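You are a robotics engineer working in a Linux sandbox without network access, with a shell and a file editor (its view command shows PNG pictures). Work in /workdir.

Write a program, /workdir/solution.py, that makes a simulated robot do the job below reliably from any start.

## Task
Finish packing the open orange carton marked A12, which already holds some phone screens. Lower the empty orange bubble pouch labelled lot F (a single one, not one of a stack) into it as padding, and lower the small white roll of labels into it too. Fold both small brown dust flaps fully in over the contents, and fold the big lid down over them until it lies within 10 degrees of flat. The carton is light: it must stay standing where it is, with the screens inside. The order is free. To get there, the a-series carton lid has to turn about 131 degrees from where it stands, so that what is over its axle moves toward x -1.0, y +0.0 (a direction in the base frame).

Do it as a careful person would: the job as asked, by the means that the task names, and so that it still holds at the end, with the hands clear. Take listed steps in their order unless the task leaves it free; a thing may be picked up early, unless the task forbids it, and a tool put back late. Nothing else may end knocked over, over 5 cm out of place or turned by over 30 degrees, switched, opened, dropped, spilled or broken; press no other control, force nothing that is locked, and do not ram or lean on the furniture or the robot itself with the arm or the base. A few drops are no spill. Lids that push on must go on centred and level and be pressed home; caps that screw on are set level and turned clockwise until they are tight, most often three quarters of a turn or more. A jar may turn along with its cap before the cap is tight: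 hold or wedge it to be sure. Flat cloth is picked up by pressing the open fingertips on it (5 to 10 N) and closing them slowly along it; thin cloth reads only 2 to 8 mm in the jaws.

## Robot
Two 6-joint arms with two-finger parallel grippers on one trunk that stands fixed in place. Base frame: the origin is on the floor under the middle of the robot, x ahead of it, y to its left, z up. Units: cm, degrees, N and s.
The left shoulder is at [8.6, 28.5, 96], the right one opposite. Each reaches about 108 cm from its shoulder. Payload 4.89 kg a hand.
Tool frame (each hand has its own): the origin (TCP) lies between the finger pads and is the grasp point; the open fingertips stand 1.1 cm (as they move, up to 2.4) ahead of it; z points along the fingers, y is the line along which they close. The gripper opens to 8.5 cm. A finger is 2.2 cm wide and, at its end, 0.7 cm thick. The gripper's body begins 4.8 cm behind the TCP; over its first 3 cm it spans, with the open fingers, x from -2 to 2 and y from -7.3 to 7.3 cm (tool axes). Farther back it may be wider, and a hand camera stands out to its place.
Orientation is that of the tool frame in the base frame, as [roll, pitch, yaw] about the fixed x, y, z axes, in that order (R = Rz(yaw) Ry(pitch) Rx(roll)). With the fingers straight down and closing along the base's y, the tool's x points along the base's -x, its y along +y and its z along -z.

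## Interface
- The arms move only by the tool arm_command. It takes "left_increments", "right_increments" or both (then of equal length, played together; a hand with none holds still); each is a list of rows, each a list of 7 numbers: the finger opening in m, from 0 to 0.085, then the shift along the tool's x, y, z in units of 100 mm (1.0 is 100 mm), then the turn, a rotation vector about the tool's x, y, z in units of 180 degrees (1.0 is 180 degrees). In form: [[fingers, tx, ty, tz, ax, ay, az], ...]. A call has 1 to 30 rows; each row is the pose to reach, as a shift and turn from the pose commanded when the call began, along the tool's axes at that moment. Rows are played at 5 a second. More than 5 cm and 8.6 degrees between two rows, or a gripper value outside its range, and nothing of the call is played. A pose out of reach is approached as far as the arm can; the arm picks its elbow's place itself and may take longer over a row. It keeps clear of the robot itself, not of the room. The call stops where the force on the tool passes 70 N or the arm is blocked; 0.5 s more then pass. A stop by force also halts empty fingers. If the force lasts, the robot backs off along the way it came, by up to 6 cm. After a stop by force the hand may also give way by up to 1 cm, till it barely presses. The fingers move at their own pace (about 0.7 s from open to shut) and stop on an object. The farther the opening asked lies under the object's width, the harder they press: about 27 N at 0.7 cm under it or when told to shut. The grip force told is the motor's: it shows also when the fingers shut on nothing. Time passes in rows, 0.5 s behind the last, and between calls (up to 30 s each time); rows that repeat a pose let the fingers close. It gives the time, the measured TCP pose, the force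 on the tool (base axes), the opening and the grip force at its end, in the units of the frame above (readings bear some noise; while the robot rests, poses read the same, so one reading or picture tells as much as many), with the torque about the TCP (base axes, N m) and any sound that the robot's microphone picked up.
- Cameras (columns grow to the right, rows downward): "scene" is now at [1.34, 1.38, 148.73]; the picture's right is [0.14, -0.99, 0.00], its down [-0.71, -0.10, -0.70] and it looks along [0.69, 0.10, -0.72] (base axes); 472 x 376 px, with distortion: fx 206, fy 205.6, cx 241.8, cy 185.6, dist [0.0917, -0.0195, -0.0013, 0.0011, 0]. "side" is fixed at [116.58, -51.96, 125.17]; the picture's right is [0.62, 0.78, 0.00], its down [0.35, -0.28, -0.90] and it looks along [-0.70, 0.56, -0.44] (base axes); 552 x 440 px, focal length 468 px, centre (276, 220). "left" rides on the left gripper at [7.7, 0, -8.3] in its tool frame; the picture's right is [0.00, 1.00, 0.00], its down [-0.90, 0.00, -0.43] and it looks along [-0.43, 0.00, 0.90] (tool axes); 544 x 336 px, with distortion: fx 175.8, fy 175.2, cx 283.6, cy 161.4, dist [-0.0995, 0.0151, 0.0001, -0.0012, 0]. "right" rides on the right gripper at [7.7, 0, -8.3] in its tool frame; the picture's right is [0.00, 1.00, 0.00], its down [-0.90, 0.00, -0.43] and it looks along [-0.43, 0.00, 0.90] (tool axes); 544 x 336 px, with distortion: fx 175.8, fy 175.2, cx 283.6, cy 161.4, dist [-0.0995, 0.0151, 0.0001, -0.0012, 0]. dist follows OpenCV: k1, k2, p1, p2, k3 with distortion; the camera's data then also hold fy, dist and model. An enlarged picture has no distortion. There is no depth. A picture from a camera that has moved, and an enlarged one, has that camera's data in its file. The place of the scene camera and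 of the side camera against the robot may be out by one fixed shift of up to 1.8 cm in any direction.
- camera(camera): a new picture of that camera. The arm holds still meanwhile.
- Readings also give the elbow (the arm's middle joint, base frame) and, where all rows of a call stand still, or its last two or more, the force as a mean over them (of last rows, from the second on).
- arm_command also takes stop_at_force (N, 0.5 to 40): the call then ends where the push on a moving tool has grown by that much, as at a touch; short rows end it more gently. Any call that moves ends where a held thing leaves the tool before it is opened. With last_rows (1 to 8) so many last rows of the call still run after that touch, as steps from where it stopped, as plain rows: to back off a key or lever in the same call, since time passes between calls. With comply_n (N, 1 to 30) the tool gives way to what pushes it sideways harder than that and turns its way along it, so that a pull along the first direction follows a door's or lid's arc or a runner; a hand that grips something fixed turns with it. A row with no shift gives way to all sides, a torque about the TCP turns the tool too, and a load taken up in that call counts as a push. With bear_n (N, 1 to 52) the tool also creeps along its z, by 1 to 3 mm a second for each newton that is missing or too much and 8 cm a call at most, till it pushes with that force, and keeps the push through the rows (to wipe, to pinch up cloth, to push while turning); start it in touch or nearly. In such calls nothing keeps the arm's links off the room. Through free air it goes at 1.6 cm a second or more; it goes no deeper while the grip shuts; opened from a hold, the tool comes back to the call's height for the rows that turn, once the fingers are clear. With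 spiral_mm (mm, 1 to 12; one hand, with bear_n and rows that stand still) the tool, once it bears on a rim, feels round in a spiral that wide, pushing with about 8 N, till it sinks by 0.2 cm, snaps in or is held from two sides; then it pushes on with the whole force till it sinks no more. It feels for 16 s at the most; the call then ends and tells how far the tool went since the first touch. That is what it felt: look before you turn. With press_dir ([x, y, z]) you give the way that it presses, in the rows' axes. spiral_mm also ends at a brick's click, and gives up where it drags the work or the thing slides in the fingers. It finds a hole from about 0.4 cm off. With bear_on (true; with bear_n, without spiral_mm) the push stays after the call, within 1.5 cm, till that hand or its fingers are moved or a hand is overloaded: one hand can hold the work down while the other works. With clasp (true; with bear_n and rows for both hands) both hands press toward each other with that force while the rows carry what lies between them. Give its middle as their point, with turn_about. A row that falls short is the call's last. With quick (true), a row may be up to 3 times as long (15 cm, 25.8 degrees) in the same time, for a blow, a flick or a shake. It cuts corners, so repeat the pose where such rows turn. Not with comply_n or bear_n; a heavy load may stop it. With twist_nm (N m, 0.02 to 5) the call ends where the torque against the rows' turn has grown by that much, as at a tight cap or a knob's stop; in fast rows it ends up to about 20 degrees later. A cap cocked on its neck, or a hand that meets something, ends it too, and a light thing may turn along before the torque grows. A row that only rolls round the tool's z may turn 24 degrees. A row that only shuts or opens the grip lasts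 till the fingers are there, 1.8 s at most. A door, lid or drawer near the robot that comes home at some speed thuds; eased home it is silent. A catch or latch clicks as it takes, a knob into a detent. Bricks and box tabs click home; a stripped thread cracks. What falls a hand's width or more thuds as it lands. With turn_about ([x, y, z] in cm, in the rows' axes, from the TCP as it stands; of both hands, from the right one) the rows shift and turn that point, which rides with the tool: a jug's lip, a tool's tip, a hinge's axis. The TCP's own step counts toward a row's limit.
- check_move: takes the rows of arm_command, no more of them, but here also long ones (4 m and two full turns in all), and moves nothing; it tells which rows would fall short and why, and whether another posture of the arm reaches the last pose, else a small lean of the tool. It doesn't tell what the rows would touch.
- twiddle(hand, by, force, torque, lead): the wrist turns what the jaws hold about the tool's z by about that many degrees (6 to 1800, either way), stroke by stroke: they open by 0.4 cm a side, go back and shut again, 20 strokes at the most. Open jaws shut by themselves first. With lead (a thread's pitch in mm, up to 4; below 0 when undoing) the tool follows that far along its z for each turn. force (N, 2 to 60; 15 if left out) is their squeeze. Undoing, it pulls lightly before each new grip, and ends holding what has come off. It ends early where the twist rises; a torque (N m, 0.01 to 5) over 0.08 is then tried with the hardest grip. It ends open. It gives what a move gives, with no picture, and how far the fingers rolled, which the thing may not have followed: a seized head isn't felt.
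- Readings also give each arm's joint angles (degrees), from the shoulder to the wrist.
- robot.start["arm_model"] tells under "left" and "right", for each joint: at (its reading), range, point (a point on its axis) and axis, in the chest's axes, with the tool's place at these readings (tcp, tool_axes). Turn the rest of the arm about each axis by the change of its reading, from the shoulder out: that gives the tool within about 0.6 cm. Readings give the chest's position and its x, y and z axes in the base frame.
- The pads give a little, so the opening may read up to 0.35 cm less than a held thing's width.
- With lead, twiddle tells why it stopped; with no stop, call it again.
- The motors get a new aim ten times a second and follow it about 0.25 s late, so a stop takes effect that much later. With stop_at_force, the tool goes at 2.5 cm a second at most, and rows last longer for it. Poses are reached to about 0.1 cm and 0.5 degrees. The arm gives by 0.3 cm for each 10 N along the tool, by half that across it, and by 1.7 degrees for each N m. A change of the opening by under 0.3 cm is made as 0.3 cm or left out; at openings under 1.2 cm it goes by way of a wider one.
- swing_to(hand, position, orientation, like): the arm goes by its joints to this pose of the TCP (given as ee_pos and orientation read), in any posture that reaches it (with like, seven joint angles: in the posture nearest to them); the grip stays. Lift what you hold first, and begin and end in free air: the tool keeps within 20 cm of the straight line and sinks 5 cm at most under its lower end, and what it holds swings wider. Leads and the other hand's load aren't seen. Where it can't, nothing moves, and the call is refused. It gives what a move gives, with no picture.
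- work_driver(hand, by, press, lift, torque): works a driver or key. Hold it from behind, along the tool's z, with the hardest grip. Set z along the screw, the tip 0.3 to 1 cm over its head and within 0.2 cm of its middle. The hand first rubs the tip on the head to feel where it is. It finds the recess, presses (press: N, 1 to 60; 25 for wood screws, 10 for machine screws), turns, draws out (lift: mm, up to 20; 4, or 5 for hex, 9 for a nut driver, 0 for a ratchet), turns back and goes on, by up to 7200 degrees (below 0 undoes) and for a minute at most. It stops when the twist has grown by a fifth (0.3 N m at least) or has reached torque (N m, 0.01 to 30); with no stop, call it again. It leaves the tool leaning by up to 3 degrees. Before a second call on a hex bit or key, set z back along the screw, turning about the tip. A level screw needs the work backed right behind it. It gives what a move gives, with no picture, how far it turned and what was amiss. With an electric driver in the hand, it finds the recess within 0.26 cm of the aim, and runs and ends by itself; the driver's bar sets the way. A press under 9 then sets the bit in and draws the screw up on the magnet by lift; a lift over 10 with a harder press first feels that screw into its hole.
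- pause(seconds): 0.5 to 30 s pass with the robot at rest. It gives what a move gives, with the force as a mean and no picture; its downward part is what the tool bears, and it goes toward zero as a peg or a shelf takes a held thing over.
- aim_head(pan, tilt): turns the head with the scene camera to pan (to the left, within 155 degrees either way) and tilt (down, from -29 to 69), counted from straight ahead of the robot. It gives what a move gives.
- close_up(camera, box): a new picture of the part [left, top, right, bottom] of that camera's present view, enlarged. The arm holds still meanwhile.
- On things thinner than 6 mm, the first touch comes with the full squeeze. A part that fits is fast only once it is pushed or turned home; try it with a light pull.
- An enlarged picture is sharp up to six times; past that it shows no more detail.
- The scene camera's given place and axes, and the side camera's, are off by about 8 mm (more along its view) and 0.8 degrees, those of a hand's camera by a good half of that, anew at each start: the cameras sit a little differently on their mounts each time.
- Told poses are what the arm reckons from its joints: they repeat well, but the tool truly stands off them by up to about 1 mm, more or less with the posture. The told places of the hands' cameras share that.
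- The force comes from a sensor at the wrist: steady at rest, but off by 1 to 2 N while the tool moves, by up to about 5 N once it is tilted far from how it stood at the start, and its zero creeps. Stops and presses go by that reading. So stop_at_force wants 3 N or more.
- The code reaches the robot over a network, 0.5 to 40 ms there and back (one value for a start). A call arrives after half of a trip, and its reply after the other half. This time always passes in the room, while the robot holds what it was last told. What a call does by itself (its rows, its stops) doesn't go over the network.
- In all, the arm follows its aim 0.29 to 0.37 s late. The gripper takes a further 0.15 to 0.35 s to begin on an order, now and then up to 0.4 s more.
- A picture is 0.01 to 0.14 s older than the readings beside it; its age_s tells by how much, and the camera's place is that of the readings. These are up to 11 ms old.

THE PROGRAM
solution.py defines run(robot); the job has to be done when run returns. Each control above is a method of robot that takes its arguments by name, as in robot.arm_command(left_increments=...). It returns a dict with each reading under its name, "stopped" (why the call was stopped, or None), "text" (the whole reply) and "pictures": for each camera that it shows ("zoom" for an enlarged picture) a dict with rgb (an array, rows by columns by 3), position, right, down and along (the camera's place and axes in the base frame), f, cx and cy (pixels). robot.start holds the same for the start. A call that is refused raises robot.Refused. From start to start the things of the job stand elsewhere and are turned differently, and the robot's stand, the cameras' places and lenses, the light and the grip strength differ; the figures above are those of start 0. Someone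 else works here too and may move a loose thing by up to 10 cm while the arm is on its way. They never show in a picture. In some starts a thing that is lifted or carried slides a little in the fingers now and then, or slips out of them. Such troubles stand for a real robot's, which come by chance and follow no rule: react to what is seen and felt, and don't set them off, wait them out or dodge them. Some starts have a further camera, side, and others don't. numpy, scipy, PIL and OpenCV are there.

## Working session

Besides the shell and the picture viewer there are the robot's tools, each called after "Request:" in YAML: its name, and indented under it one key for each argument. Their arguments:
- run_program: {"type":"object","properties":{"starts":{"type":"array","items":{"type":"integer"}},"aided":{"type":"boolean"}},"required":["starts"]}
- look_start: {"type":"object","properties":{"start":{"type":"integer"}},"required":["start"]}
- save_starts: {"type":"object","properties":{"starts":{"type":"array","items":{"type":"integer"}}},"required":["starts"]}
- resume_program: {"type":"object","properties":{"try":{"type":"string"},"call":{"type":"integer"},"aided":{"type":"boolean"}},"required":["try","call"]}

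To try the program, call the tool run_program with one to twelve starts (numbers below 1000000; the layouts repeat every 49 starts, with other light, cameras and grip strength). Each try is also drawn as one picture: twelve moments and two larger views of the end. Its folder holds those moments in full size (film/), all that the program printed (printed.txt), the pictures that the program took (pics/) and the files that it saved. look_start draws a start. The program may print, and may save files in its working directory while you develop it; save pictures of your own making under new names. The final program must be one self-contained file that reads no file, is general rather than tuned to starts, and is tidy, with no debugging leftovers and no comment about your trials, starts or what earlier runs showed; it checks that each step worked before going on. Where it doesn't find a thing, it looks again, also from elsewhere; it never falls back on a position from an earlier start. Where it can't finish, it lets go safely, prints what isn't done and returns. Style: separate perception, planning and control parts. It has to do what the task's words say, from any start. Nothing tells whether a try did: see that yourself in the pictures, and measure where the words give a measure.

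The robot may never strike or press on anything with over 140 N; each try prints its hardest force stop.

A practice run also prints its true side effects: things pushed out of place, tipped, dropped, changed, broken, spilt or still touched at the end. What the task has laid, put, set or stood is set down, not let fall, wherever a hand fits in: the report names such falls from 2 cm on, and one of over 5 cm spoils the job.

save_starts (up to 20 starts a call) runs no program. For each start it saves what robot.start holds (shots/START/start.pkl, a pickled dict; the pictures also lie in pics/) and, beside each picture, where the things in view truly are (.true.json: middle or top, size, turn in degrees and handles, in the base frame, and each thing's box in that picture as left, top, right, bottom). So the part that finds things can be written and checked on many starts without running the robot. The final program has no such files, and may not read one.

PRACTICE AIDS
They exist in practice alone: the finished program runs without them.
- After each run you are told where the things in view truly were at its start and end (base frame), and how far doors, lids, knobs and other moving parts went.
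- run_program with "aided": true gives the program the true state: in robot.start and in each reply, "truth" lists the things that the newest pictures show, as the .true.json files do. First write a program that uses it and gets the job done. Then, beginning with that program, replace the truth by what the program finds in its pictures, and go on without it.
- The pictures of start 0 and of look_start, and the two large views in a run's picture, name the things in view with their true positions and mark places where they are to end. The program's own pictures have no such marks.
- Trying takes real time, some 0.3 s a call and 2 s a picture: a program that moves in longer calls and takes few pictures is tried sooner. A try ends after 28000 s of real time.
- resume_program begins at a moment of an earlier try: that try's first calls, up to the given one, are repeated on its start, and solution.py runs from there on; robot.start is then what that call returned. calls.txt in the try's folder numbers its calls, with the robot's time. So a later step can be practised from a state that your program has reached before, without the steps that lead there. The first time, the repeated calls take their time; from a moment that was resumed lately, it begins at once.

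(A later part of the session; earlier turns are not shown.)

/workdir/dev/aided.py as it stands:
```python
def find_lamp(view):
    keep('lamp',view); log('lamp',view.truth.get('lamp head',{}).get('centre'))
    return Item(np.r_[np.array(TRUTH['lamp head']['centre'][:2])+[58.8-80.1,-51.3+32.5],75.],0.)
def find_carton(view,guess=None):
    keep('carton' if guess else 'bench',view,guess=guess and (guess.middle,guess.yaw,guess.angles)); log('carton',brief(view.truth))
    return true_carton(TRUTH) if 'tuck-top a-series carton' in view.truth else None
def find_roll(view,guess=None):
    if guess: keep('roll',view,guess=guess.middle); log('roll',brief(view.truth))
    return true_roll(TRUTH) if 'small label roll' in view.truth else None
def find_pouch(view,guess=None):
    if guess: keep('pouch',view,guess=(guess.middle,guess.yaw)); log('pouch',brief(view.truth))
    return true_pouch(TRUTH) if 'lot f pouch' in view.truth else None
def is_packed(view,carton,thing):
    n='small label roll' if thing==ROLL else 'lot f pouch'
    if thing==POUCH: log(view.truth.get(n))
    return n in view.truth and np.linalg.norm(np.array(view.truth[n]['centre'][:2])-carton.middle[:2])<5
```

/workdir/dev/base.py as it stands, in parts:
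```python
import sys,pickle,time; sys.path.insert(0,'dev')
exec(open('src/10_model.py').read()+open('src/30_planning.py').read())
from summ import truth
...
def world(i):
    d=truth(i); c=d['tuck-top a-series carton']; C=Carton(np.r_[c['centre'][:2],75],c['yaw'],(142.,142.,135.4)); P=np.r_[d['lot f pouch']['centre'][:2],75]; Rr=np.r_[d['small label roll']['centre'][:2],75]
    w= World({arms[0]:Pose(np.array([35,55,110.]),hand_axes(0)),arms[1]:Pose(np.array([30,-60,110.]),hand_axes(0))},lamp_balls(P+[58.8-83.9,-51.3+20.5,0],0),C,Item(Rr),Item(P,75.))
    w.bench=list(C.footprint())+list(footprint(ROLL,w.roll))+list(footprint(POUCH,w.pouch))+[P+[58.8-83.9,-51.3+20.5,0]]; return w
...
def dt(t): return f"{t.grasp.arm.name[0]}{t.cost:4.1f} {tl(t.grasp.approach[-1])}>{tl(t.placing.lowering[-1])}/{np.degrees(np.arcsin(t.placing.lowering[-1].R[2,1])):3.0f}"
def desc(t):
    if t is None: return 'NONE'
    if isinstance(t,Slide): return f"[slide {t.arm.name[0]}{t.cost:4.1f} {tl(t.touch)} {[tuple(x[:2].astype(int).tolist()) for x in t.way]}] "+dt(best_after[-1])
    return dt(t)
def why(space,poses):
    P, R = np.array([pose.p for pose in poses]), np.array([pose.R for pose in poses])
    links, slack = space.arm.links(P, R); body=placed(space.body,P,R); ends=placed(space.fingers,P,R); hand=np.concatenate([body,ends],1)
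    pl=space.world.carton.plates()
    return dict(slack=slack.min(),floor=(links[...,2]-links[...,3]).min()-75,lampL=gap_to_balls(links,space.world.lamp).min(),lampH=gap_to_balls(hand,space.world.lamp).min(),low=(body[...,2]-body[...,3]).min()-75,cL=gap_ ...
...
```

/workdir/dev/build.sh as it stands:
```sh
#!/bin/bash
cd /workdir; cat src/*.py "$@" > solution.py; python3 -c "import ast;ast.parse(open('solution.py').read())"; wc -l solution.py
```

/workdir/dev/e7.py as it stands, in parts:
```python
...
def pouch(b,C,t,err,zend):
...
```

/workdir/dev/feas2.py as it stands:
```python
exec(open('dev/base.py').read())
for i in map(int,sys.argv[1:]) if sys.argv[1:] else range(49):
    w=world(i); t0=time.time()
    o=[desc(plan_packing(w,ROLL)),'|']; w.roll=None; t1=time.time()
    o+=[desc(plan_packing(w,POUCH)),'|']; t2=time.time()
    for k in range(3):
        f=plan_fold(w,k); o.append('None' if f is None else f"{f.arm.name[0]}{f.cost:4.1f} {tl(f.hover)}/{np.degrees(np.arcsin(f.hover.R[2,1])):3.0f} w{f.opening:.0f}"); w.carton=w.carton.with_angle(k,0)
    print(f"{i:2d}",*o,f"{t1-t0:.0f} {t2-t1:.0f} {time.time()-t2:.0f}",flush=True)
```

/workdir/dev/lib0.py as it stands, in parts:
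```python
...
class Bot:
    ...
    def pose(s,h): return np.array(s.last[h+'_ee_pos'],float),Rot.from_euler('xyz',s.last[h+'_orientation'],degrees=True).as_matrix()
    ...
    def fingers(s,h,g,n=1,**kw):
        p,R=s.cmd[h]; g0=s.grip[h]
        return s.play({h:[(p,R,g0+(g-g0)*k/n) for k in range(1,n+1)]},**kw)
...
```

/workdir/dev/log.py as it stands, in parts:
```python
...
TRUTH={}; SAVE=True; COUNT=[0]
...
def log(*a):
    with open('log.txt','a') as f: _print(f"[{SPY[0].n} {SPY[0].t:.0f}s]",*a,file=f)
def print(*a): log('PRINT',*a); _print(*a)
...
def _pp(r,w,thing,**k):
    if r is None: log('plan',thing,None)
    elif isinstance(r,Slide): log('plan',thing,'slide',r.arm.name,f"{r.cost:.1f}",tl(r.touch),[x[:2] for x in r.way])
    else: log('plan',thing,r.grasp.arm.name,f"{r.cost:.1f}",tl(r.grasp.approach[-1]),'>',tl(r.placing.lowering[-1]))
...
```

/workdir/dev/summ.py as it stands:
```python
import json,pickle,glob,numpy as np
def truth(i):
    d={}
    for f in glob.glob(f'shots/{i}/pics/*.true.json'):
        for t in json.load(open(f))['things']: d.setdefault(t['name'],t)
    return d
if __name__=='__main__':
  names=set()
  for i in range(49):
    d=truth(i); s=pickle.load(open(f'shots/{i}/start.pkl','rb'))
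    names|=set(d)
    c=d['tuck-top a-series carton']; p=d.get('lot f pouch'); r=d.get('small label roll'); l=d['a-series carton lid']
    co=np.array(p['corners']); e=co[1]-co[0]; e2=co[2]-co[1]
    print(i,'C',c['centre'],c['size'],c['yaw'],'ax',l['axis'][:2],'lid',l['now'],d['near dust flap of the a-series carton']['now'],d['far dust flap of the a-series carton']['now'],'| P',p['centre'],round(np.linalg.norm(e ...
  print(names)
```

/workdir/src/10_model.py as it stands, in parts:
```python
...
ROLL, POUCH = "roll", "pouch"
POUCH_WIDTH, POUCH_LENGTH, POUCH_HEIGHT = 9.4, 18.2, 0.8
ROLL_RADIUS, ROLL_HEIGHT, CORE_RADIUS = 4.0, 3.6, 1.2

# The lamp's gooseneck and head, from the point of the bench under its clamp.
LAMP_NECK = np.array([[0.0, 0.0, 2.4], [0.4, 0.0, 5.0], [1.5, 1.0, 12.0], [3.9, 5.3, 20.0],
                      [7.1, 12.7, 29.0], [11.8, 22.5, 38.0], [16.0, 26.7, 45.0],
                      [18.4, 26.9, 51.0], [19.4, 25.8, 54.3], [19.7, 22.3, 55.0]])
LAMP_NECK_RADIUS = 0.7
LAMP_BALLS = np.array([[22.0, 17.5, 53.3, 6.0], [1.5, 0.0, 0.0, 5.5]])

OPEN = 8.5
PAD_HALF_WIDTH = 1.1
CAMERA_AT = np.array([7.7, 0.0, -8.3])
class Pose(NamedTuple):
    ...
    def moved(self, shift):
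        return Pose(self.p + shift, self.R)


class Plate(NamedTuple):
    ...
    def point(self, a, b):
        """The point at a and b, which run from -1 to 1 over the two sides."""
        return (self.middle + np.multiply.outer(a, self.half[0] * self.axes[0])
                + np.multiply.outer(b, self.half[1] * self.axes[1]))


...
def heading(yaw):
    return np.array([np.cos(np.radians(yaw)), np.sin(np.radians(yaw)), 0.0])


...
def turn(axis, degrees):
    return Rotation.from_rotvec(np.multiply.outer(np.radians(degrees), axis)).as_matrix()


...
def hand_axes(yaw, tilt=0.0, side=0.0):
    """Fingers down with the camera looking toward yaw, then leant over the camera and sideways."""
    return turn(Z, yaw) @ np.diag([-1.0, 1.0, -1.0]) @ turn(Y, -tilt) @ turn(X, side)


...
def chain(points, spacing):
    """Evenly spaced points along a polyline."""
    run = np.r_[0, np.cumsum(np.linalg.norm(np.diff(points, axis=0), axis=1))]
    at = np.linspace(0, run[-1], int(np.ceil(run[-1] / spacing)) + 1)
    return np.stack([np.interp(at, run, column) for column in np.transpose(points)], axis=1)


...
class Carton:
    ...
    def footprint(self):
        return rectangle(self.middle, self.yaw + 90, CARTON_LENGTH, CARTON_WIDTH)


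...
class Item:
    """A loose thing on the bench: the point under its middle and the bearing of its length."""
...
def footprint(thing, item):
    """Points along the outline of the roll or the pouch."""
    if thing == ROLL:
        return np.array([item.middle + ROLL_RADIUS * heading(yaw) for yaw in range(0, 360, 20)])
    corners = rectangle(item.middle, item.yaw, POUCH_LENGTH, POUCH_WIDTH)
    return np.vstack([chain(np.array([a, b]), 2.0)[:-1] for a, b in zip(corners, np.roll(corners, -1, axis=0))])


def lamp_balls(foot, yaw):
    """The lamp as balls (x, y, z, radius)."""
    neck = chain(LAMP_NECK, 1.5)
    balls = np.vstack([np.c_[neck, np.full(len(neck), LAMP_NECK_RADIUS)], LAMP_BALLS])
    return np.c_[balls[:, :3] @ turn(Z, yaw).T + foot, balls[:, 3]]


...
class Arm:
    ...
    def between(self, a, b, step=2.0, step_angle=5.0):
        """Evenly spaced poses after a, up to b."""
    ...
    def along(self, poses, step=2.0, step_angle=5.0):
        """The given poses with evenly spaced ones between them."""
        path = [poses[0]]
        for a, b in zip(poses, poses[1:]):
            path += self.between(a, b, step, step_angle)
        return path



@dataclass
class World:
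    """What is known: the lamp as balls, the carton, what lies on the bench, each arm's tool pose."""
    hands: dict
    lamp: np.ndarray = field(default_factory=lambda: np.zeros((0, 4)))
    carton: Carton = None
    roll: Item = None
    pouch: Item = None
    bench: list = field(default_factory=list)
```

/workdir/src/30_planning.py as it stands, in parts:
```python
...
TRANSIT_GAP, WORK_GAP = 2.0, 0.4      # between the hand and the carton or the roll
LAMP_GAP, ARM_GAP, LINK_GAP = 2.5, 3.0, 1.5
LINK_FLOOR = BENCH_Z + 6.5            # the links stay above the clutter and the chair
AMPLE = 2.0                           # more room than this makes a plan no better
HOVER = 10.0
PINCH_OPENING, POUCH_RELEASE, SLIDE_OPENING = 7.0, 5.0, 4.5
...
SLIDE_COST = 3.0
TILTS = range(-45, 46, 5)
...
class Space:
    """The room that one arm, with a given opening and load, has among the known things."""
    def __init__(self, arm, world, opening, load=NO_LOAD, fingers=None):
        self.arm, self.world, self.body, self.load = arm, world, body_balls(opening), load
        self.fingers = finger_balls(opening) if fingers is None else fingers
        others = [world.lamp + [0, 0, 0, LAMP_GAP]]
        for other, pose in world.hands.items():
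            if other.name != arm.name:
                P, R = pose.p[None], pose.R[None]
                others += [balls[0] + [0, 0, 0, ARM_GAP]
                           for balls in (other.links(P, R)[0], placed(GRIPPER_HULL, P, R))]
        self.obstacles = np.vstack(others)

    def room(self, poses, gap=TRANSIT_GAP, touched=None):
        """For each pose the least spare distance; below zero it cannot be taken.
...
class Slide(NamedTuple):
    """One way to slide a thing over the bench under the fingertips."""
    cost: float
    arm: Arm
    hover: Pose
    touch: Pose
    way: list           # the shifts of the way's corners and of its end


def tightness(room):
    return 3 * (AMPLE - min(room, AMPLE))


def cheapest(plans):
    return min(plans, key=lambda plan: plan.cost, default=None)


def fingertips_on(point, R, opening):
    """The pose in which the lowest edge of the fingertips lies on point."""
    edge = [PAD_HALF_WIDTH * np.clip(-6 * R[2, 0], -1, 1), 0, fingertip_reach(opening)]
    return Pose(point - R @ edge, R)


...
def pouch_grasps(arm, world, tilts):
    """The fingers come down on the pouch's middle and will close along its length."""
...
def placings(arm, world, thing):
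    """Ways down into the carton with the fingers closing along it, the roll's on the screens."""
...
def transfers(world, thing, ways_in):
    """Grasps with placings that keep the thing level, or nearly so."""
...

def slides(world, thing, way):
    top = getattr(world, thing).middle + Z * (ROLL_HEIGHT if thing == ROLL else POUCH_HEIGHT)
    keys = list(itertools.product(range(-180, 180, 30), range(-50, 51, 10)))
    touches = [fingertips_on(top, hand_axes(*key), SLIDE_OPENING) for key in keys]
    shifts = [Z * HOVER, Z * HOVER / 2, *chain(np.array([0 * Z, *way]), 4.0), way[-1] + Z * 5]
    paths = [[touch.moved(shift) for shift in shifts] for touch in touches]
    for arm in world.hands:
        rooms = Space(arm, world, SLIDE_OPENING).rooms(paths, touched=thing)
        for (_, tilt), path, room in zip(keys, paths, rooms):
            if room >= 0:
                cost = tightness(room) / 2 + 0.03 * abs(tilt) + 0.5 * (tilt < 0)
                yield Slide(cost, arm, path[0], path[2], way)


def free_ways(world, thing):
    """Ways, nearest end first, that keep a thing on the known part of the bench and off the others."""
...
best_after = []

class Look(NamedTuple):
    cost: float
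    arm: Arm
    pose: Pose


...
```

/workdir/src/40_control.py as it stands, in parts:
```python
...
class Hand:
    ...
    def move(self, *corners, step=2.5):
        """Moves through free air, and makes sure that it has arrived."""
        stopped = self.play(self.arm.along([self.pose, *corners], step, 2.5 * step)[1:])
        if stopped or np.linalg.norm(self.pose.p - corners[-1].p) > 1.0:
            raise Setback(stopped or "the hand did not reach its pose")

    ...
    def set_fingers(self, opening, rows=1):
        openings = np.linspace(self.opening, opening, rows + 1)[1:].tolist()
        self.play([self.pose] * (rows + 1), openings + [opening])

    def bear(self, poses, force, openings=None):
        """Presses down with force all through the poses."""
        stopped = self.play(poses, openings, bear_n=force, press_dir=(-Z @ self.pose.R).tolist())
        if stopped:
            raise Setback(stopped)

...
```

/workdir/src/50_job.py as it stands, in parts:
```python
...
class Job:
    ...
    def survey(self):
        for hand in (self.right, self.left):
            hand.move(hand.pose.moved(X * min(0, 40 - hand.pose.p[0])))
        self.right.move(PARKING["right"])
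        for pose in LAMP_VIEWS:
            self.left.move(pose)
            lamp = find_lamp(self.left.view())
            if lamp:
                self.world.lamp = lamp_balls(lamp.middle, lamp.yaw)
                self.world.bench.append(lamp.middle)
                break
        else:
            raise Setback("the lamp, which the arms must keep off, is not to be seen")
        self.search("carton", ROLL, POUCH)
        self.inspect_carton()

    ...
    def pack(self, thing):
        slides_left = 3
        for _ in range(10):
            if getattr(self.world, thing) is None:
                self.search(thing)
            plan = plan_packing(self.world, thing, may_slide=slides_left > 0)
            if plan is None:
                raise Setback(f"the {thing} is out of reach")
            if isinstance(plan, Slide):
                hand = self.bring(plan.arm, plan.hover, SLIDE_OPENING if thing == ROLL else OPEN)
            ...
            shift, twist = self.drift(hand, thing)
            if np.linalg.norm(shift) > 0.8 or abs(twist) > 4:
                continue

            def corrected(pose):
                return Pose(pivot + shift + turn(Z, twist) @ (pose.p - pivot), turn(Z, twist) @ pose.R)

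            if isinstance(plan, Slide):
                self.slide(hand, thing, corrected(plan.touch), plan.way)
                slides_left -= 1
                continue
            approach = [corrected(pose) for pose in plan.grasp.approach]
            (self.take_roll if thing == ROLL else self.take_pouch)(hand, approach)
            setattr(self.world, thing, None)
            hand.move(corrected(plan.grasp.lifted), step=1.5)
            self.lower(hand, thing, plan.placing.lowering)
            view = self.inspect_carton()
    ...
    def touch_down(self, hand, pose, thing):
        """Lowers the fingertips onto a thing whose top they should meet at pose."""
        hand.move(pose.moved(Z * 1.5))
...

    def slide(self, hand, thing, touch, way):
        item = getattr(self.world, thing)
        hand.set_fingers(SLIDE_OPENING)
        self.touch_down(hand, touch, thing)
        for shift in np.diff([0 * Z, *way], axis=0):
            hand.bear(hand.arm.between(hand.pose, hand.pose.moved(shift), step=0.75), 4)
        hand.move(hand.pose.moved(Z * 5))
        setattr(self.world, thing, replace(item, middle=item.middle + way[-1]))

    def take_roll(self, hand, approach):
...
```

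```bash
cd /workdir && python3 - <<'E'
import re
s=open('src/10_model.py').read()
s=s.replace('''# The lamp's gooseneck and head, from the point of the bench under its clamp.
''','''# The workplace's fixtures, from the point of the bench under the lamp's clamp: the lamp's
# gooseneck, its head and clamp as balls, and the top of the chair's back.
''')
s=s.replace('''[1.5, 0.0, 0.0, 5.5]])
''','''[1.5, 0.0, 0.0, 5.5]])
CHAIR_BACK = np.array([[-6.8, 64.3, 6.5], [-23.8, 46.3, 6.5]])
CHAIR_BACK_RADIUS = 3.8
''')
s=s.replace('''def lamp_balls(foot, yaw):
    """The lamp as balls (x, y, z, radius)."""
    neck = chain(LAMP_NECK, 1.5)
    balls = np.vstack([np.c_[neck, np.full(len(neck), LAMP_NECK_RADIUS)], LAMP_BALLS])
    return np.c_[balls[:, :3] @ turn(Z, yaw).T + foot, balls[:, 3]]
''','''def fixture_balls(lamp):
    """The lamp and the chair's back as balls (x, y, z, radius)."""
    rods = (chain(LAMP_NECK, 1.5), LAMP_NECK_RADIUS), (chain(CHAIR_BACK, 3.0), CHAIR_BACK_RADIUS)
    balls = np.vstack([np.c_[rod, np.full(len(rod), radius)] for rod, radius in rods] + [LAMP_BALLS])
    return np.c_[balls[:, :3] @ turn(Z, lamp.yaw).T + lamp.middle, balls[:, 3]]
''')
s=s.replace('''    """What is known: the lamp as balls, the carton, what lies on the bench, each arm's tool pose."""
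    hands: dict
    lamp: np.ndarray''','''    """What is known: each arm's tool pose, the fixtures as balls, the things, points of the bench."""
    hands: dict
    fixtures: np.ndarray''')
s=s.replace("        return path\n\n\n\n@dataclass","        return path\n\n\n@dataclass")
open('src/10_model.py','w').write(s)
s=open('src/30_planning.py').read()
s=s.replace("LAMP_GAP","FIXTURE_GAP").replace("world.lamp","world.fixtures").replace("# the links stay above the clutter and the chair","# the links stay above the clutter")
open('src/30_planning.py','w').write(s)
s=open('src/50_job.py').read()
s=s.replace("self.world.lamp = lamp_balls(lamp.middle, lamp.yaw)","self.world.fixtures = fixture_balls(lamp)")
open('src/50_job.py','w').write(s)
s=open('dev/base.py').read()
s=s.replace("lamp_balls(P+[58.8-83.9,-51.3+20.5,0],0)","fixture_balls(Item(P+[58.8-83.9,-51.3+20.5,0],0))").replace("world.lamp","world.fixtures").replace("[30,-60,110.]","[33,-57,110.]")
open('dev/base.py','w').write(s)
s=open('dev/aided.py').read()
s=s.replace("np.array(TRUTH['lamp head']['centre'][:2])+[58.8-80.1,-51.3+32.5]","np.array(TRUTH['lot f pouch']['centre'][:2])+[58.8-83.9,-51.3+20.5]")
open('dev/aided.py','w').write(s)
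E
cat > dev/d44.py <<'E'
exec(open('dev/base.py').read())
w=world(44); w.roll=None; thing=POUCH
ways_in=[p for arm in w.hands for p in placings(arm,w,thing)]
ways_in = [cheapest(group) for _, group in itertools.groupby(sorted(ways_in, key=lambda way: (way.arm.name, way.tilt)), key=lambda way: (way.arm.name, way.tilt))]
print([(p.arm.name[0],p.tilt,round(p.cost,1)) for p in ways_in])
for way in free_ways(w,thing):
    after=replace(w,pouch=replace(w.pouch,middle=w.pouch.middle+way[-1]))
    g=[(g.arm.name[0],g.tilt,round(g.cost)) for arm in w.hands for g in pouch_grasps(arm,after,TILTS)]
    t=cheapest(transfers(after,thing,ways_in)); s=cheapest(slides(w,thing,way))
    print([x[:2] for x in way],t and dt(t),s and round(s.cost,1),g)
E
python3 dev/d44.py; python3 dev/feas2.py 4 16 18 41
```

```text
[('l', -20, np.float64(5.9)), ('l', -15, 0.0), ('l', -10, 0.0), ('l', -5, 0.0), ('l', 0, 0.0), ('l', 5, 0.0), ('l', 10, np.float64(0.8)), ('l', 15, 1.5), ('l', 20, np.float64(5.9)), ('r', -15, 0.0), ('r', -10, 0.0), ('r', -5, 0.5), ('r', 0, 1.0), ('r', 5, 1.5), ('r', 10, np.float64(2.4)), ('r', 15, np.float64(4.6))]
[array([-3., -3.])] None None []
[array([-0., -9.]), array([-12.,  -9.])] r11.2  165/-30>-180/-15/  0 None [('r', 25, 5), ('r', 30, 3), ('r', 35, 5), ('r', 40, 7), ('r', 45, 10), ('r', -45, 11), ('r', -40, 8), ('r', -35, 6), ('r', -30, 4), ('r', -25, 6)]
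[array([-0., -9.]), array([-15.,  -9.])] r 6.7  165/-20>-180/-15/  0 None [('r', 20, 3), ('r', 25, 1), ('r', 30, 3), ('r', 35, 5), ('r', 40, 7), ('r', 45, 10), ('r', -45, 11), ('r', -40, 8), ('r', -35, 6), ('r', -30, 4), ('r', -25, 2), ('r', -20, 4)]
[array([ -0., -12.]), array([-15., -12.])] r11.4  165/-25>-180/-15/  0 None [('r', -45, 10), ('r', 25, 5), ('r', 30, 2), ('r', 35, 4), ('r', 40, 5), ('r', 45, 10), ('r', -45, 11), ('r', -40, 8), ('r', -35, 7), ('r', -30, 5), ('r', -25, 6)]
[array([ -0., -12.]), array([-18., -12.])] r 5.9  165/-20>-180/-15/  0 None [('r', 20, 2), ('r', 25, 1), ('r', 30, 2), ('r', 35, 4), ('r', 40, 5), ('r', 45, 10), ('r', -45, 11), ('r', -40, 8), ('r', -35, 8), ('r', -30, 6), ('r', -25, 4), ('r', -20, 3)]
 4 [slide l 0.0 -180/  0 [(0, -6)]] r 0.2   20/  5>   0/  5/  0 | [slide r 1.2  -30/ 40 [(-9, 6)]] r 0.1  -15/ 20>   0/ 20/  0 | l 0.7   -1/ 10/ -6 w0 l 0.0    0/  0/  0 w0 l 6.1   91/ -6/-10 w8 3 2 3
16 r 0.0   20/ 10>   0/ 10/  0 | [slide r 2.2  -30/ 40 [(-3, 3)]] l 0.0  -15/ 20>   0/ 20/  0 | l 0.0    0/  0/  0 w0 l 0.0    0/  0/  0 w0 l 3.9  -90/  0/  0 w8 1 1 2
18 r 0.0   20/ 10>   0/ 10/  0 | l 0.5  -15/ 20>   0/ 20/  0 | l 0.0    0/  0/  0 w0 l 0.0    0/  0/  0 w0 l 0.0    0/  0/  0 w0 1 1 2
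41 r 0.1   20/ 10>   0/ 10/  0 | [slide r 2.1  -30/ 40 [(-6, 6)]] l 0.0  -15/ 20>   0/ 20/  0 | l 0.7   -1/ 10/ -6 w0 l 0.0    0/  0/  0 w0 l 4.5   90/-12/ -0 w8 1 2 3
```

```bash
cd /workdir && cat > dev/d44b.py <<'E'
exec(open('dev/base.py').read())
w=world(44); w.roll=None; thing=POUCH
for sh in [(0,0),(0,-3),(0,-6),(0,-9),(-3,-9),(-6,-9),(-9,-9),(-12,-9),(-15,-9)]:
  for offy in (0,-5,5):
    top=w.pouch.middle+[*sh,0.8]-offy*heading(75)*-1
    keys=list(itertools.product(range(-180,180,15),range(-60,61,5)))
    T=[fingertips_on(top,hand_axes(*k),SLIDE_OPENING) for k in keys]
    o=[]
    for arm in arms:
        sp=Space(arm,w,SLIDE_OPENING); r=sp.room(T,WORK_GAP,POUCH); i=np.argmax(r)
        o.append(f"{arm.name[0]} n={np.sum(r>=0)} best {keys[i]} {r[i]:.1f}")
    print(sh,offy,*o)
E
python3 dev/d44b.py
```

```text
(0, 0) 0 l n=0 best (120, -35) -0.9 r n=18 best (-75, 30) 2.3
(0, 0) -5 l n=0 best (-75, 40) -2.3 r n=42 best (-75, -50) 3.0
(0, 0) 5 l n=3 best (120, -30) 0.1 r n=31 best (-75, 25) 2.9
(0, -3) 0 l n=0 best (120, -35) -1.8 r n=37 best (-75, 35) 2.4
(0, -3) -5 l n=0 best (135, -35) -3.6 r n=48 best (-75, -45) 4.5
(0, -3) 5 l n=0 best (120, -35) -0.5 r n=27 best (120, -30) 2.7
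(0, -6) 0 l n=0 best (120, -40) -2.6 r n=49 best (-75, -45) 3.2
(0, -6) -5 l n=0 best (120, -45) -4.5 r n=53 best (-75, -45) 4.7
(0, -6) 5 l n=0 best (-60, 35) -1.8 r n=31 best (-75, 35) 3.2
(0, -9) 0 l n=0 best (-45, 40) -4.2 r n=54 best (-75, -40) 4.4
(0, -9) -5 l n=0 best (-30, 55) -5.3 r n=61 best (-75, -40) 5.2
(0, -9) 5 l n=0 best (-60, 40) -2.8 r n=44 best (-75, 40) 2.8
(-3, -9) 0 l n=0 best (-60, 35) -3.2 r n=46 best (-60, -35) 3.6
(-3, -9) -5 l n=0 best (-15, 55) -4.6 r n=57 best (120, 35) 4.3
(-3, -9) 5 l n=0 best (-75, 40) -2.0 r n=38 best (-75, -50) 2.7
(-6, -9) 0 l n=0 best (-15, 55) -3.4 r n=50 best (-60, -45) 4.6
(-6, -9) -5 l n=0 best (-30, 55) -3.7 r n=65 best (-60, -45) 4.7
(-6, -9) 5 l n=0 best (-90, 40) -1.6 r n=24 best (-75, -55) 2.2
(-9, -9) 0 l n=0 best (-15, 50) -2.7 r n=55 best (-60, -50) 3.5
(-9, -9) -5 l n=0 best (-15, 50) -2.9 r n=74 best (-45, -45) 4.3
(-9, -9) 5 l n=0 best (-105, 45) -2.1 r n=36 best (-60, -50) 2.5
(-12, -9) 0 l n=0 best (-15, 50) -0.9 r n=72 best (0, 35) 5.4
(-12, -9) -5 l n=0 best (-15, 50) -0.7 r n=84 best (-15, 35) 5.6
(-12, -9) 5 l n=0 best (-165, -55) -0.8 r n=43 best (15, 35) 4.0
(-15, -9) 0 l n=2 best (-180, -50) 0.3 r n=94 best (0, 30) 6.4
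(-15, -9) -5 l n=0 best (-180, -50) -0.0 r n=111 best (-30, 30) 6.5
(-15, -9) 5 l n=2 best (-180, -50) 0.1 r n=66 best (15, 35) 5.3
```

```bash
cd /workdir && python3 - <<'E'
s=open('src/30_planning.py').read()
s=s.replace("    way: list           # the shifts of the way's corners and of its end\n","    shift: np.ndarray\n")
a=s.index("def slides(world"); b=s.index("class Look(")
s=s[:a]+'''def shifted(world, thing, shift):
    item = getattr(world, thing)
    return replace(world, **{thing: replace(item, middle=item.middle + shift)})


def slides(world, thing, shift):
    top = getattr(world, thing).middle + Z * (ROLL_HEIGHT if thing == ROLL else POUCH_HEIGHT)
    keys = list(itertools.product(range(-180, 180, 15), range(-50, 51, 10)))
    touches = [fingertips_on(top, hand_axes(*key), SLIDE_OPENING) for key in keys]
    stations = [Z * HOVER, Z * HOVER / 2, *chain(np.array([0 * Z, shift]), 4.0), shift + Z * 5]
    paths = [[touch.moved(station) for station in stations] for touch in touches]
    for arm in world.hands:
        rooms = Space(arm, world, SLIDE_OPENING).rooms(paths, touched=thing)
        for (_, tilt), path, room in zip(keys, paths, rooms):
            if room >= 0:
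                cost = tightness(room) / 2 + 0.03 * abs(tilt) + 0.5 * (tilt < 0)
                yield Slide(cost, arm, path[0], path[2], shift)


def free_ways(world, thing):
    """Ways of one or two legs, nearest end first, that keep a thing on the bench and off the others."""
    outline = footprint(thing, getattr(world, thing))
    hull = cv2.convexHull(np.float32([point[:2] for point in world.bench]))
    others = [world.carton.footprint()] + [footprint(name, getattr(world, name))
                                           for name in (ROLL, POUCH) if name != thing and getattr(world, name)]

    def depths(polygon, shift):
        return [cv2.pointPolygonTest(polygon, point[:2].tolist(), True) for point in outline + shift]

    def gap(shift):
        return min(-max(depths(np.float32(other[:, :2]), shift)) for other in others)

    least = min(1.5, gap(0) - 0.2)
    grid = np.arange(-21.0, 22.0, 3.0)
    for end in sorted((X * x + Y * y for x in grid for y in grid if 0 < np.hypot(x, y) < 22), key=np.linalg.norm):
        if min(depths(hull, end)) > -1.5 and gap(end) > 1.5:
            ways = [legs for legs in ([end], [end * Y, end * X], [end * X, end * Y])
                    if all(gap(shift) > least for shift in chain(np.cumsum([0 * Z, *legs], axis=0), 2.0))]
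            yield from ways[:1]


def plan_packing(world, thing, may_slide=True):
    """The best Transfer; or a Slide, where the thing is much easier to take after it; or None."""
    ways_in = [placing for arm in world.hands for placing in placings(arm, world, thing)]
    ways_in = [cheapest(group) for _, group in itertools.groupby(
        sorted(ways_in, key=lambda way: (way.arm.name, way.tilt)), key=lambda way: (way.arm.name, way.tilt))]
    if not ways_in:
        return None
    best = cheapest(transfers(world, thing, ways_in))
    least = best.cost if best else np.inf
    for legs in free_ways(world, thing) if may_slide else ():
        effort = SLIDE_COST * len(legs) + 0.15 * np.linalg.norm(sum(legs))
        if effort + cheapest(ways_in).cost + 2 > least:
            continue
        transfer = cheapest(transfers(shifted(world, thing, sum(legs)), thing, ways_in))
        if transfer and effort + transfer.cost < least:
            steps = [cheapest(slides(shifted(world, thing, sum(legs[:i])), thing, leg)) for i, leg in enumerate(legs)]
            cost = effort + transfer.cost + sum(step.cost for step in steps) if all(steps) else np.inf
            if cost < least:
                best, least = steps[0], cost
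    return best


'''+s[b:]
open('src/30_planning.py','w').write(s)
s=open('src/50_job.py').read()
s=s.replace("corrected(plan.touch), plan.way)","corrected(plan.touch), plan.shift)").replace("slides_left = 3","slides_left = 4")
s=s.replace('''    def slide(self, hand, thing, touch, way):
        item = getattr(self.world, thing)
        hand.set_fingers(SLIDE_OPENING)
        self.touch_down(hand, touch, thing)
        for shift in np.diff([0 * Z, *way], axis=0):
            hand.bear(hand.arm.between(hand.pose, hand.pose.moved(shift), step=0.75), 4)
        hand.move(hand.pose.moved(Z * 5))
        setattr(self.world, thing, replace(item, middle=item.middle + way[-1]))
''','''    def slide(self, hand, thing, touch, shift):
        hand.set_fingers(SLIDE_OPENING)
        self.touch_down(hand, touch, thing)
        hand.bear(hand.arm.between(hand.pose, hand.pose.moved(shift), step=0.75), 4)
        self.world = shifted(self.world, thing, shift)
        hand.move(hand.pose.moved(Z * 5))
''')
open('src/50_job.py','w').write(s)
s=open('dev/log.py').read()
s=s.replace("[x[:2] for x in r.way]","r.shift[:2]")
open('dev/log.py','w').write(s)
s=open('dev/base.py').read()
s=s.replace("""{[tuple(x[:2].astype(int).tolist()) for x in t.way]}] "+dt(best_after[-1])""","""{tuple(t.shift[:2].astype(int).tolist())}]\"""")
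s+='''
def full(w,thing):
    o=[]
    for k in range(5):
        t=plan_packing(w,thing,k<4); o.append(desc(t))
        if not isinstance(t,Slide): break
        w=shifted(w,thing,t.shift); w.bench+=list(footprint(thing,getattr(w,thing)))
    return ' '.join(o)
'''
open('dev/base.py','w').write(s)
s=open('dev/feas2.py').read()
s=s.replace("desc(plan_packing(w,ROLL))","full(w,ROLL)").replace("desc(plan_packing(w,POUCH))","full(w,POUCH)")
open('dev/feas2.py','w').write(s)
E
python3 dev/feas2.py 44 45 35 7 4 1 0 47 46 42; dev/build.sh dev/log.py dev/aided.py
```

```text
44 r15.4   40/ 20>-175/ 21/ 14 | NONE | l 0.0    0/  0/  0 w0 r 2.0  -89/  6/ 10 w0 l 0.0    0/  0/  0 w0 5 1 2
45 l 3.5  -40/  5>-179/  5/  0 | [slide r 1.2  -45/ 40 (-9, 0)] l 1.0  165/-20>   1/-20/  0 | l 0.0    1/  0/  0 w0 l 0.0    1/  0/  0 w0 l 0.0    1/  0/  0 w0 1 3 2
35 l19.3  -40/ 20>  89/  5/-15 | [slide r 2.8  -15/ 40 (-15, -3)] r 1.5  165/-15>  91/-15/ -5 | r 7.0   -5/ 33/-17 w0 l 0.0    0/  0/  0 w0 l 1.4    0/  0/-24 w0 2 2 3
 7 l 0.0  -40/ 10>  90/ 10/  0 | l 1.2  -15/ 25>  90/ 25/  0 | l 0.7   -1/  6/-10 w0 l 0.0    0/  0/  0 w0 l 0.7    1/ -6/-10 w0 1 1 2
 4 [slide l 0.0 -180/  0 (0, -6)] r 0.2   20/  5>   0/  5/  0 | [slide r 1.2  -30/ 40 (-9, 6)] r 0.1  -15/ 20>   0/ 20/  0 | l 0.7   -1/ 10/ -6 w0 l 0.0    0/  0/  0 w0 l 6.1   91/ -6/-10 w8 4 3 3
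 1 [slide l 2.1  -90/ 10 (0, -3)] l 0.9   40/  5>   0/  5/  0 | [slide r 1.8  -45/ 40 (-3, 0)] l 0.2  -15/ 20>   0/ 20/  0 | l 0.0    0/  0/  0 w0 l 0.0    0/  0/  0 w0 l 0.0    0/  0/  0 w0 10 2 2
 0 l 1.4  -40/  5>   0/  5/  0 | [slide r 1.2  -45/ 40 (-3, 3)] l 0.4  -15/ 20>   0/ 20/  0 | l 0.0    0/  0/  0 w0 l 0.0    0/  0/  0 w0 l 0.0    0/  0/  0 w0 1 2 2
47 l 2.2  -40/ 15>   0/ 15/  0 | [slide r 1.8  -45/ 40 (-6, 0)] l 0.0  -15/ 20>   0/ 20/  0 | l 0.0    0/  0/  0 w0 l 0.0    0/  0/  0 w0 l 5.0   91/-10/ -6 w8 1 2 2
46 l 0.1  -20/ 10>   0/ 10/  0 | [slide r 1.8  -45/ 40 (-6, 0)] l 0.0  -15/ 20>   0/ 20/  0 | l 0.0    0/  0/  0 w0 l 0.0    0/  0/  0 w0 l 5.0   91/-10/ -6 w8 1 2 2
42 l 2.9  -40/ 20>   0/ 15/  0 | [slide r 2.1  -30/ 40 (-6, 6)] l 0.0  -15/ 20>   0/ 20/  0 | l 0.7   -1/ 10/ -6 w0 l 0.0    0/  0/  0 w0 l 5.0   91/-10/ -6 w8 1 2 2
1184 solution.py
```

```bash
cd /workdir && cat > dev/d44.py <<'E'
exec(open('dev/base.py').read())
for L,thing in ((44,POUCH),(44,ROLL),(35,ROLL)):
  w=world(L)
  if thing==POUCH: w.roll=None
  ways_in=[p for arm in w.hands for p in placings(arm,w,thing)]
  ways_in = [cheapest(group) for _, group in itertools.groupby(sorted(ways_in, key=lambda way: (way.arm.name, way.tilt)), key=lambda way: (way.arm.name, way.tilt))]
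  print(L,thing,[(p.arm.name[0],p.tilt,round(float(p.cost),1)) for p in ways_in])
  for legs in free_ways(w,thing):
    after=shifted(w,thing,sum(legs))
    t=cheapest(transfers(after,thing,ways_in)); 
    steps = [cheapest(slides(shifted(w, thing, sum(legs[:i])), thing, leg)) for i, leg in enumerate(legs)]
    print([x[:2] for x in legs],t and dt(t),[desc(s) for s in steps])
E
python3 dev/d44.py | cut -c1-200
```

```text
44 pouch [('l', -20, 5.9), ('l', -15, 0.0), ('l', -10, 0.0), ('l', -5, 0.0), ('l', 0, 0.0), ('l', 5, 0.0), ('l', 10, 0.8), ('l', 15, 1.5), ('l', 20, 5.9), ('r', -15, 0.0), ('r', -10, 0.0), ('r', -5, 0
[array([-3., -3.])] None ['NONE']
[array([-0., -9.]), array([-12.,  -0.])] r11.2  165/-30>-180/-15/  0 ['NONE', 'NONE']
[array([-0., -9.]), array([-15.,  -0.])] r 6.7  165/-20>-180/-15/  0 ['NONE', 'NONE']
[array([ -0., -12.]), array([-15.,  -0.])] r11.4  165/-25>-180/-15/  0 ['NONE', 'NONE']
[array([ -0., -12.]), array([-18.,  -0.])] r 5.9  165/-20>-180/-15/  0 ['NONE', 'NONE']
44 roll [('l', 0, 5.7), ('l', 5, 0.0), ('l', 10, 1.5), ('l', 15, 5.5), ('l', 20, 11.5), ('r', 0, 6.7), ('r', 5, 6.4), ('r', 10, 9.5), ('r', 15, 11.2), ('r', 20, 11.5)]
[array([-3.,  0.])] r12.3   40/ 20>-175/ 21/ 14 ['NONE']
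[array([ 0., -3.])] r12.1   20/ 20>-175/ 21/ 14 ['NONE']
[array([3., 0.])] r24.3   40/ 35>-175/ 21/ 14 ['NONE']
[array([-3., -3.])] r 9.0   20/ 10>-179/  5/ 10 ['NONE']
[array([ 0., -6.])] r11.9    0/ 20>-175/ 21/ 14 ['NONE']
[array([-3., -6.])] r 9.0    0/ 10>-179/  5/ 10 ['NONE']
[array([ 0., -9.])] r12.1  -20/ 20>-175/ 21/ 14 ['NONE']
[array([-3., -9.])] r11.4  -40/ 10>-179/  5/ 10 ['NONE']
[array([ 0., -9.]), array([ 3., -0.])] r16.4  -20/ 20>-175/ 21/ 14 ['NONE', '[slide r 1.2  -30/ 40 (3, 0)]']
[array([  0., -12.])] r12.9  -40/ 20>-175/ 21/ 14 ['NONE']
[array([ -3., -12.])] r12.1  -20/ 20>-175/ 21/ 14 ['NONE']
[array([  3., -12.])] r17.5  -20/ 30>-175/ 21/ 14 ['NONE']
[array([ -6., -12.])] r11.4  -40/ 10>-179/  5/ 10 ['NONE']
[array([  0., -12.]), array([ 6., -0.])] r22.9  -20/ 40>-175/ 21/ 14 ['NONE', '[slide r 1.5  -30/ 50 (6, 0)]']
[array([  0., -15.])] r15.2  -40/ 25>-175/ 21/ 14 ['NONE']
[array([ -3., -15.])] r13.4  -40/ 20>-175/ 21/ 14 ['NONE']
[array([ -6., -15.])] r12.5  -60/ 20>-175/ 21/ 14 ['NONE']
[array([ -3., -18.])] r20.7  -80/ 25>-175/ 21/ 14 ['NONE']
[array([ -6., -18.])] r18.0  -80/ 20>-175/ 21/ 14 ['NONE']
[array([ -6., -21.])] None ['NONE']
35 roll [('l', 5, 11.4)]
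[array([ 0., -3.])] l24.0  -60/ 25>  89/  5/-15 ['[slide r 0.6  -90/ 20 (0, -3)]']
[array([0., 3.])] l16.6  -40/ 15>  89/  5/-15 ['[slide r 0.6  -75/ 20 (0, 3)]']
[array([3., 0.])] l23.3  -40/ 25>  89/  5/-15 ['[slide r 0.6  -75/ 20 (3, 0)]']
[array([ 3., -3.])] l30.2  -40/ 30>  89/  5/-15 ['[slide r 0.6  -60/ 20 (3, -3)]']
[array([3., 3.])] l21.1  -40/ 15>  89/  5/-15 ['[slide r 0.6  -75/ 20 (3, 3)]']
[array([ 0., -6.])] l29.8  -40/ 30>  89/  5/-15 ['[slide r 0.6  -60/ 20 (0, -6)]']
[array([6., 0.])] None ['[slide r 0.6  -45/ 20 (6, 0)]']
[array([ 3., -6.])] None ['[slide r 0.9  -75/ 30 (3, -6)]']
[array([3., 6.])] l17.7  -40/ 10>  89/  5/-15 ['[slide r 0.6  -45/ 20 (3, 6)]']
[array([ 6., -3.])] None ['[slide r 0.9  -60/ 30 (6, -3)]']
[array([6., 3.])] l24.6  -40/ 25>  89/  5/-15 ['[slide r 0.6  -45/ 20 (6, 3)]']
[array([ 6., -6.])] None ['[slide r 0.9  -60/ 30 (6, -6)]']
[array([6., 6.])] l21.3  -40/ 15>  89/  5/-15 ['[slide r 0.6  -45/ 20 (6, 6)]']
[array([ 0., -9.])] None ['[slide r 0.9  -90/ 30 (0, -9)]']
[array([ 3., -9.])] None ['[slide r 0.9  -60/ 30 (3, -9)]']
[array([3., 9.])] l19.0   20/ 10>  89/  5/-15 ['[slide r 0.6  -45/ 20 (3, 9)]']
[array([ 6., -9.])] None ['[slide r 1.2  -60/ 40 (6, -9)]']
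[array([6., 9.])] l25.9   20/ 20>  89/  5/-15 ['[slide r 0.6    0/ 20 (6, 9)]']
[array([  0., -12.])] None ['[slide r 1.2  -90/ 40 (0, -12)]']
[array([  3., -12.])] None ['[slide r 1.2  -75/ 40 (3, -12)]']
[array([ 9., -9.])] None ['[slide r 1.2  -45/ 40 (9, -9)]']
[array([  6., -12.])] None ['[slide r 1.2  -60/ 40 (6, -12)]']
[array([  0., -15.])] None ['[slide r 2.6  -60/ 50 (0, -15)]']
[array([ -3., -18.])] None ['NONE']
```

```bash
cd /workdir && cat > dev/d44b.py <<'E'
exec(open('dev/base.py').read())
for thing,shift,pre in((ROLL,(0,-3,0),(0,0,0)),(POUCH,(0,-9,0),(0,0,0)),(POUCH,(-15,0,0),(0,-9,0))):
  w=world(44); shift=np.array(shift,float); w=shifted(w,thing,np.array(pre,float))
  if thing==POUCH: w.roll=None
  top = getattr(w, thing).middle + Z * (ROLL_HEIGHT if thing == ROLL else POUCH_HEIGHT)
  keys = list(itertools.product(range(-180, 180, 15), range(-50, 51, 10)))
  T = [fingertips_on(top, hand_axes(*key), SLIDE_OPENING) for key in keys]
  st = [Z * HOVER, Z * HOVER / 2, *chain(np.array([0 * Z, shift]), 4.0), shift + Z * 5]
  sp=Space(arms[1],w,SLIDE_OPENING)
  M=np.array([sp.room([t.moved(s) for t in T],TRANSIT_GAP if k==0 else WORK_GAP,thing) for k,s in enumerate(st)])
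  for i in np.argsort(-M[2:-1].min(0))[:6]: print(thing,keys[i],M[:,i], {k:round(float(v),1) for k,v in why(sp,[T[i].moved(st[0])]).items()})
E
python3 dev/d44b.py
```

```text
roll (30, 40) [-0.6 -0.1  6.1  4.3  3. ] {'slack': 10.8, 'floor': 15.0, 'lampL': 5.9, 'lampH': 6.4, 'low': 16.3, 'cL': 12.6, 'cB': 4.2, 'cF': 1.4}
roll (-150, -40) [-0.6 -0.1  4.8  4.3  3. ] {'slack': 5.3, 'floor': 15.0, 'lampL': 5.9, 'lampH': 6.4, 'low': 16.6, 'cL': 12.6, 'cB': 4.2, 'cF': 1.4}
roll (15, 40) [-0.8 -2.3  3.   6.3  4.4] {'slack': 11.8, 'floor': 15.0, 'lampL': 8.5, 'lampH': 8.6, 'low': 16.3, 'cL': 10.5, 'cB': 3.8, 'cF': 1.2}
roll (30, 30) [-0.6 -0.9  2.9  2.3  1.3] {'slack': 11.3, 'floor': 15.0, 'lampL': 4.5, 'lampH': 5.4, 'low': 17.0, 'cL': 12.8, 'cB': 4.3, 'cF': 1.4}
roll (-150, -30) [-0.6 -0.9  2.9  2.3  1.3] {'slack': 5.5, 'floor': 15.0, 'lampL': 4.5, 'lampH': 5.4, 'low': 17.0, 'cL': 12.8, 'cB': 4.3, 'cF': 1.4}
roll (-150, -50) [-0.6  1.8  2.3  2.5  4.5] {'slack': 4.7, 'floor': 15.0, 'lampL': 7.4, 'lampH': 7.3, 'low': 16.1, 'cL': 12.7, 'cB': 4.0, 'cF': 1.4}
pouch (105, 50) [ 2.5  2.3 -0.   0.1  0.1  0.1  2.4] {'slack': 3.0, 'floor': 15.0, 'lampL': 5.8, 'lampH': 17.3, 'low': 11.1, 'cL': 17.9, 'cB': 6.5, 'cF': 5.0}
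pouch (-75, -50) [ 2.5  2.3 -0.   1.7  3.   2.7  2.4] {'slack': 3.0, 'floor': 15.0, 'lampL': 5.8, 'lampH': 16.5, 'low': 13.3, 'cL': 17.9, 'cB': 6.5, 'cF': 5.0}
pouch (-90, 40) [-0.1  0.5  0.8  2.1  1.3 -0.3 -2.9] {'slack': 0.4, 'floor': 15.0, 'lampL': 3.0, 'lampH': 20.1, 'low': 13.5, 'cL': 12.3, 'cB': 3.6, 'cF': 4.6}
pouch (90, -40) [-0.1  0.5  0.8  2.1  1.3 -0.3 -2.9] {'slack': 0.4, 'floor': 15.0, 'lampL': 3.0, 'lampH': 17.1, 'low': 13.8, 'cL': 12.3, 'cB': 3.6, 'cF': 4.6}
pouch (90, 50) [-1.8 -0.2 -0.6  0.1  0.1  0.1  2. ] {'slack': 5.0, 'floor': 15.0, 'lampL': 0.7, 'lampH': 14.6, 'low': 11.1, 'cL': 16.6, 'cB': 5.3, 'cF': 4.7}
pouch (-90, -50) [-1.8 -0.2 -0.6  1.3  1.4  2.   2. ] {'slack': 5.0, 'floor': 15.0, 'lampL': 0.7, 'lampH': 14.6, 'low': 13.3, 'cL': 16.6, 'cB': 5.3, 'cF': 4.7}
pouch (-30, 40) [-3.7 -1.1 -0.  -0.  -0.   1.1  1.8  2.7] {'slack': 10.5, 'floor': 15.0, 'lampL': -1.2, 'lampH': 9.9, 'low': 13.5, 'cL': 5.0, 'cB': 2.3, 'cF': 10.0}
pouch (150, -40) [-3.7 -1.1 -0.  -0.  -0.   1.1  1.8  2.7] {'slack': 6.0, 'floor': 15.0, 'lampL': -1.2, 'lampH': 9.9, 'low': 13.8, 'cL': 5.0, 'cB': 5.1, 'cF': 10.0}
pouch (165, -40) [-3.9 -2.8 -0.4  0.9  1.8  1.8  1.9  1.9] {'slack': 2.2, 'floor': 15.0, 'lampL': -1.4, 'lampH': 8.4, 'low': 13.8, 'cL': 7.5, 'cB': 6.6, 'cF': 9.4}
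pouch (-15, 40) [-3.9 -2.8 -0.4  0.9  2.5  3.5  3.5  6. ] {'slack': 11.6, 'floor': 15.0, 'lampL': -1.4, 'lampH': 8.4, 'low': 13.5, 'cL': 7.5, 'cB': 5.2, 'cF': 9.4}
pouch (-15, 50) [-1.3  0.6 -1.1 -1.1 -1.1 -1.1 -1.1  3.9] {'slack': 11.4, 'floor': 15.0, 'lampL': 1.2, 'lampH': 9.3, 'low': 11.1, 'cL': 5.5, 'cB': 4.5, 'cF': 8.9}
pouch (165, -50) [-1.3  0.6 -1.1 -1.1 -1.1 -1.1 -1.1  1.5] {'slack': 1.8, 'floor': 15.0, 'lampL': 1.2, 'lampH': 9.3, 'low': 13.3, 'cL': 5.5, 'cB': 5.0, 'cF': 8.9}
```

```bash
cd /workdir && python3 - <<'E'
s=open('src/30_planning.py').read()
a=s.index("def slides(world"); b=s.index("def free_ways(")
s=s[:a]+'''def slides(world, thing, shift):
    """The hand comes and goes from straight above or, under something, along its fingers."""
    top = getattr(world, thing).middle + Z * (ROLL_HEIGHT if thing == ROLL else POUCH_HEIGHT)
    keys = list(itertools.product(range(-180, 180, 15), range(-50, 51, 5), (False, True)))
    paths = []
    for yaw, tilt, slanted in keys:
        touch = fingertips_on(top, hand_axes(yaw, tilt), SLIDE_OPENING)
        away = -touch.R[:, 2] if slanted else Z
        stations = [away * HOVER, away * HOVER / 2, *chain(np.array([0 * Z, shift]), 4.0), shift + away * 4]
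        paths.append([touch.moved(station) for station in stations])
    for arm in world.hands:
        rooms = Space(arm, world, SLIDE_OPENING).rooms(paths, touched=thing)
        for (_, tilt, slanted), path, room in zip(keys, paths, rooms):
            if room >= 0:
                cost = tightness(room) / 2 + 0.03 * abs(tilt) + 0.5 * (tilt < 0) + 0.2 * slanted
                yield Slide(cost, arm, path[0], path[2], shift, path[-1].p - path[-2].p)


'''+s[b:]
s=s.replace("    shift: np.ndarray\n","    shift: np.ndarray\n    lift: np.ndarray\n")
open('src/30_planning.py','w').write(s)
s=open('src/50_job.py').read()
s=s.replace("corrected(plan.touch), plan.shift)","plan._replace(touch=corrected(plan.touch)))")
s=s.replace('''    def slide(self, hand, thing, touch, shift):
        hand.set_fingers(SLIDE_OPENING)
        self.touch_down(hand, touch, thing)
        hand.bear(hand.arm.between(hand.pose, hand.pose.moved(shift), step=0.75), 4)
        self.world = shifted(self.world, thing, shift)
        hand.move(hand.pose.moved(Z * 5))
''','''    def slide(self, hand, thing, plan):
        hand.set_fingers(SLIDE_OPENING)
        self.touch_down(hand, plan.touch, thing)
        hand.bear(hand.arm.between(hand.pose, hand.pose.moved(plan.shift), step=0.75), 4)
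        self.world = shifted(self.world, thing, plan.shift)
        hand.move(hand.pose.moved(plan.lift))
''')
open('src/50_job.py','w').write(s)
E
python3 dev/feas2.py 44 45 35 7 4 1 0 47
```

```text
44 [slide r 1.4   30/ 40 (-3, -3)] r 9.0   20/ 10>-179/  5/ 10 | NONE | l 0.0    0/  0/  0 w0 r 2.0  -89/  6/ 10 w0 l 0.0    0/  0/  0 w0 10 3 2
45 l 3.5  -40/  5>-179/  5/  0 | [slide r 1.2  -45/ 40 (-9, 0)] l 1.0  165/-20>   1/-20/  0 | l 0.0    1/  0/  0 w0 l 0.0    1/  0/  0 w0 l 0.0    1/  0/  0 w0 1 5 2
35 l19.3  -40/ 20>  89/  5/-15 | [slide r 1.3  -15/ 35 (-15, -3)] r 1.5  165/-15>  91/-15/ -5 | r 7.0   -5/ 33/-17 w0 l 0.0    0/  0/  0 w0 l 1.4    0/  0/-24 w0 2 2 3
 7 l 0.0  -40/ 10>  90/ 10/  0 | l 1.2  -15/ 25>  90/ 25/  0 | l 0.7   -1/  6/-10 w0 l 0.0    0/  0/  0 w0 l 0.7    1/ -6/-10 w0 1 1 2
 4 [slide l 0.0 -180/  0 (0, -6)] r 0.2   20/  5>   0/  5/  0 | [slide r 1.2  -30/ 40 (-9, 6)] r 0.1  -15/ 20>   0/ 20/  0 | l 0.7   -1/ 10/ -6 w0 l 0.0    0/  0/  0 w0 l 6.1   91/ -6/-10 w8 6 5 3
 1 [slide l 0.6   90/ 15 (0, -3)] l 0.9   40/  5>   0/  5/  0 | [slide r 1.2  -30/ 35 (-3, 0)] l 0.2  -15/ 20>   0/ 20/  0 | l 0.0    0/  0/  0 w0 l 0.0    0/  0/  0 w0 l 0.0    0/  0/  0 w0 4 3 2
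 0 l 1.4  -40/  5>   0/  5/  0 | [slide r 1.2  -45/ 40 (-3, 3)] l 0.4  -15/ 20>   0/ 20/  0 | l 0.0    0/  0/  0 w0 l 0.0    0/  0/  0 w0 l 0.0    0/  0/  0 w0 1 3 2
47 l 2.2  -40/ 15>   0/ 15/  0 | [slide r 1.2  -30/ 35 (-6, 0)] l 0.0  -15/ 20>   0/ 20/  0 | l 0.0    0/  0/  0 w0 l 0.0    0/  0/  0 w0 l 5.0   91/-10/ -6 w8 1 2 2
```

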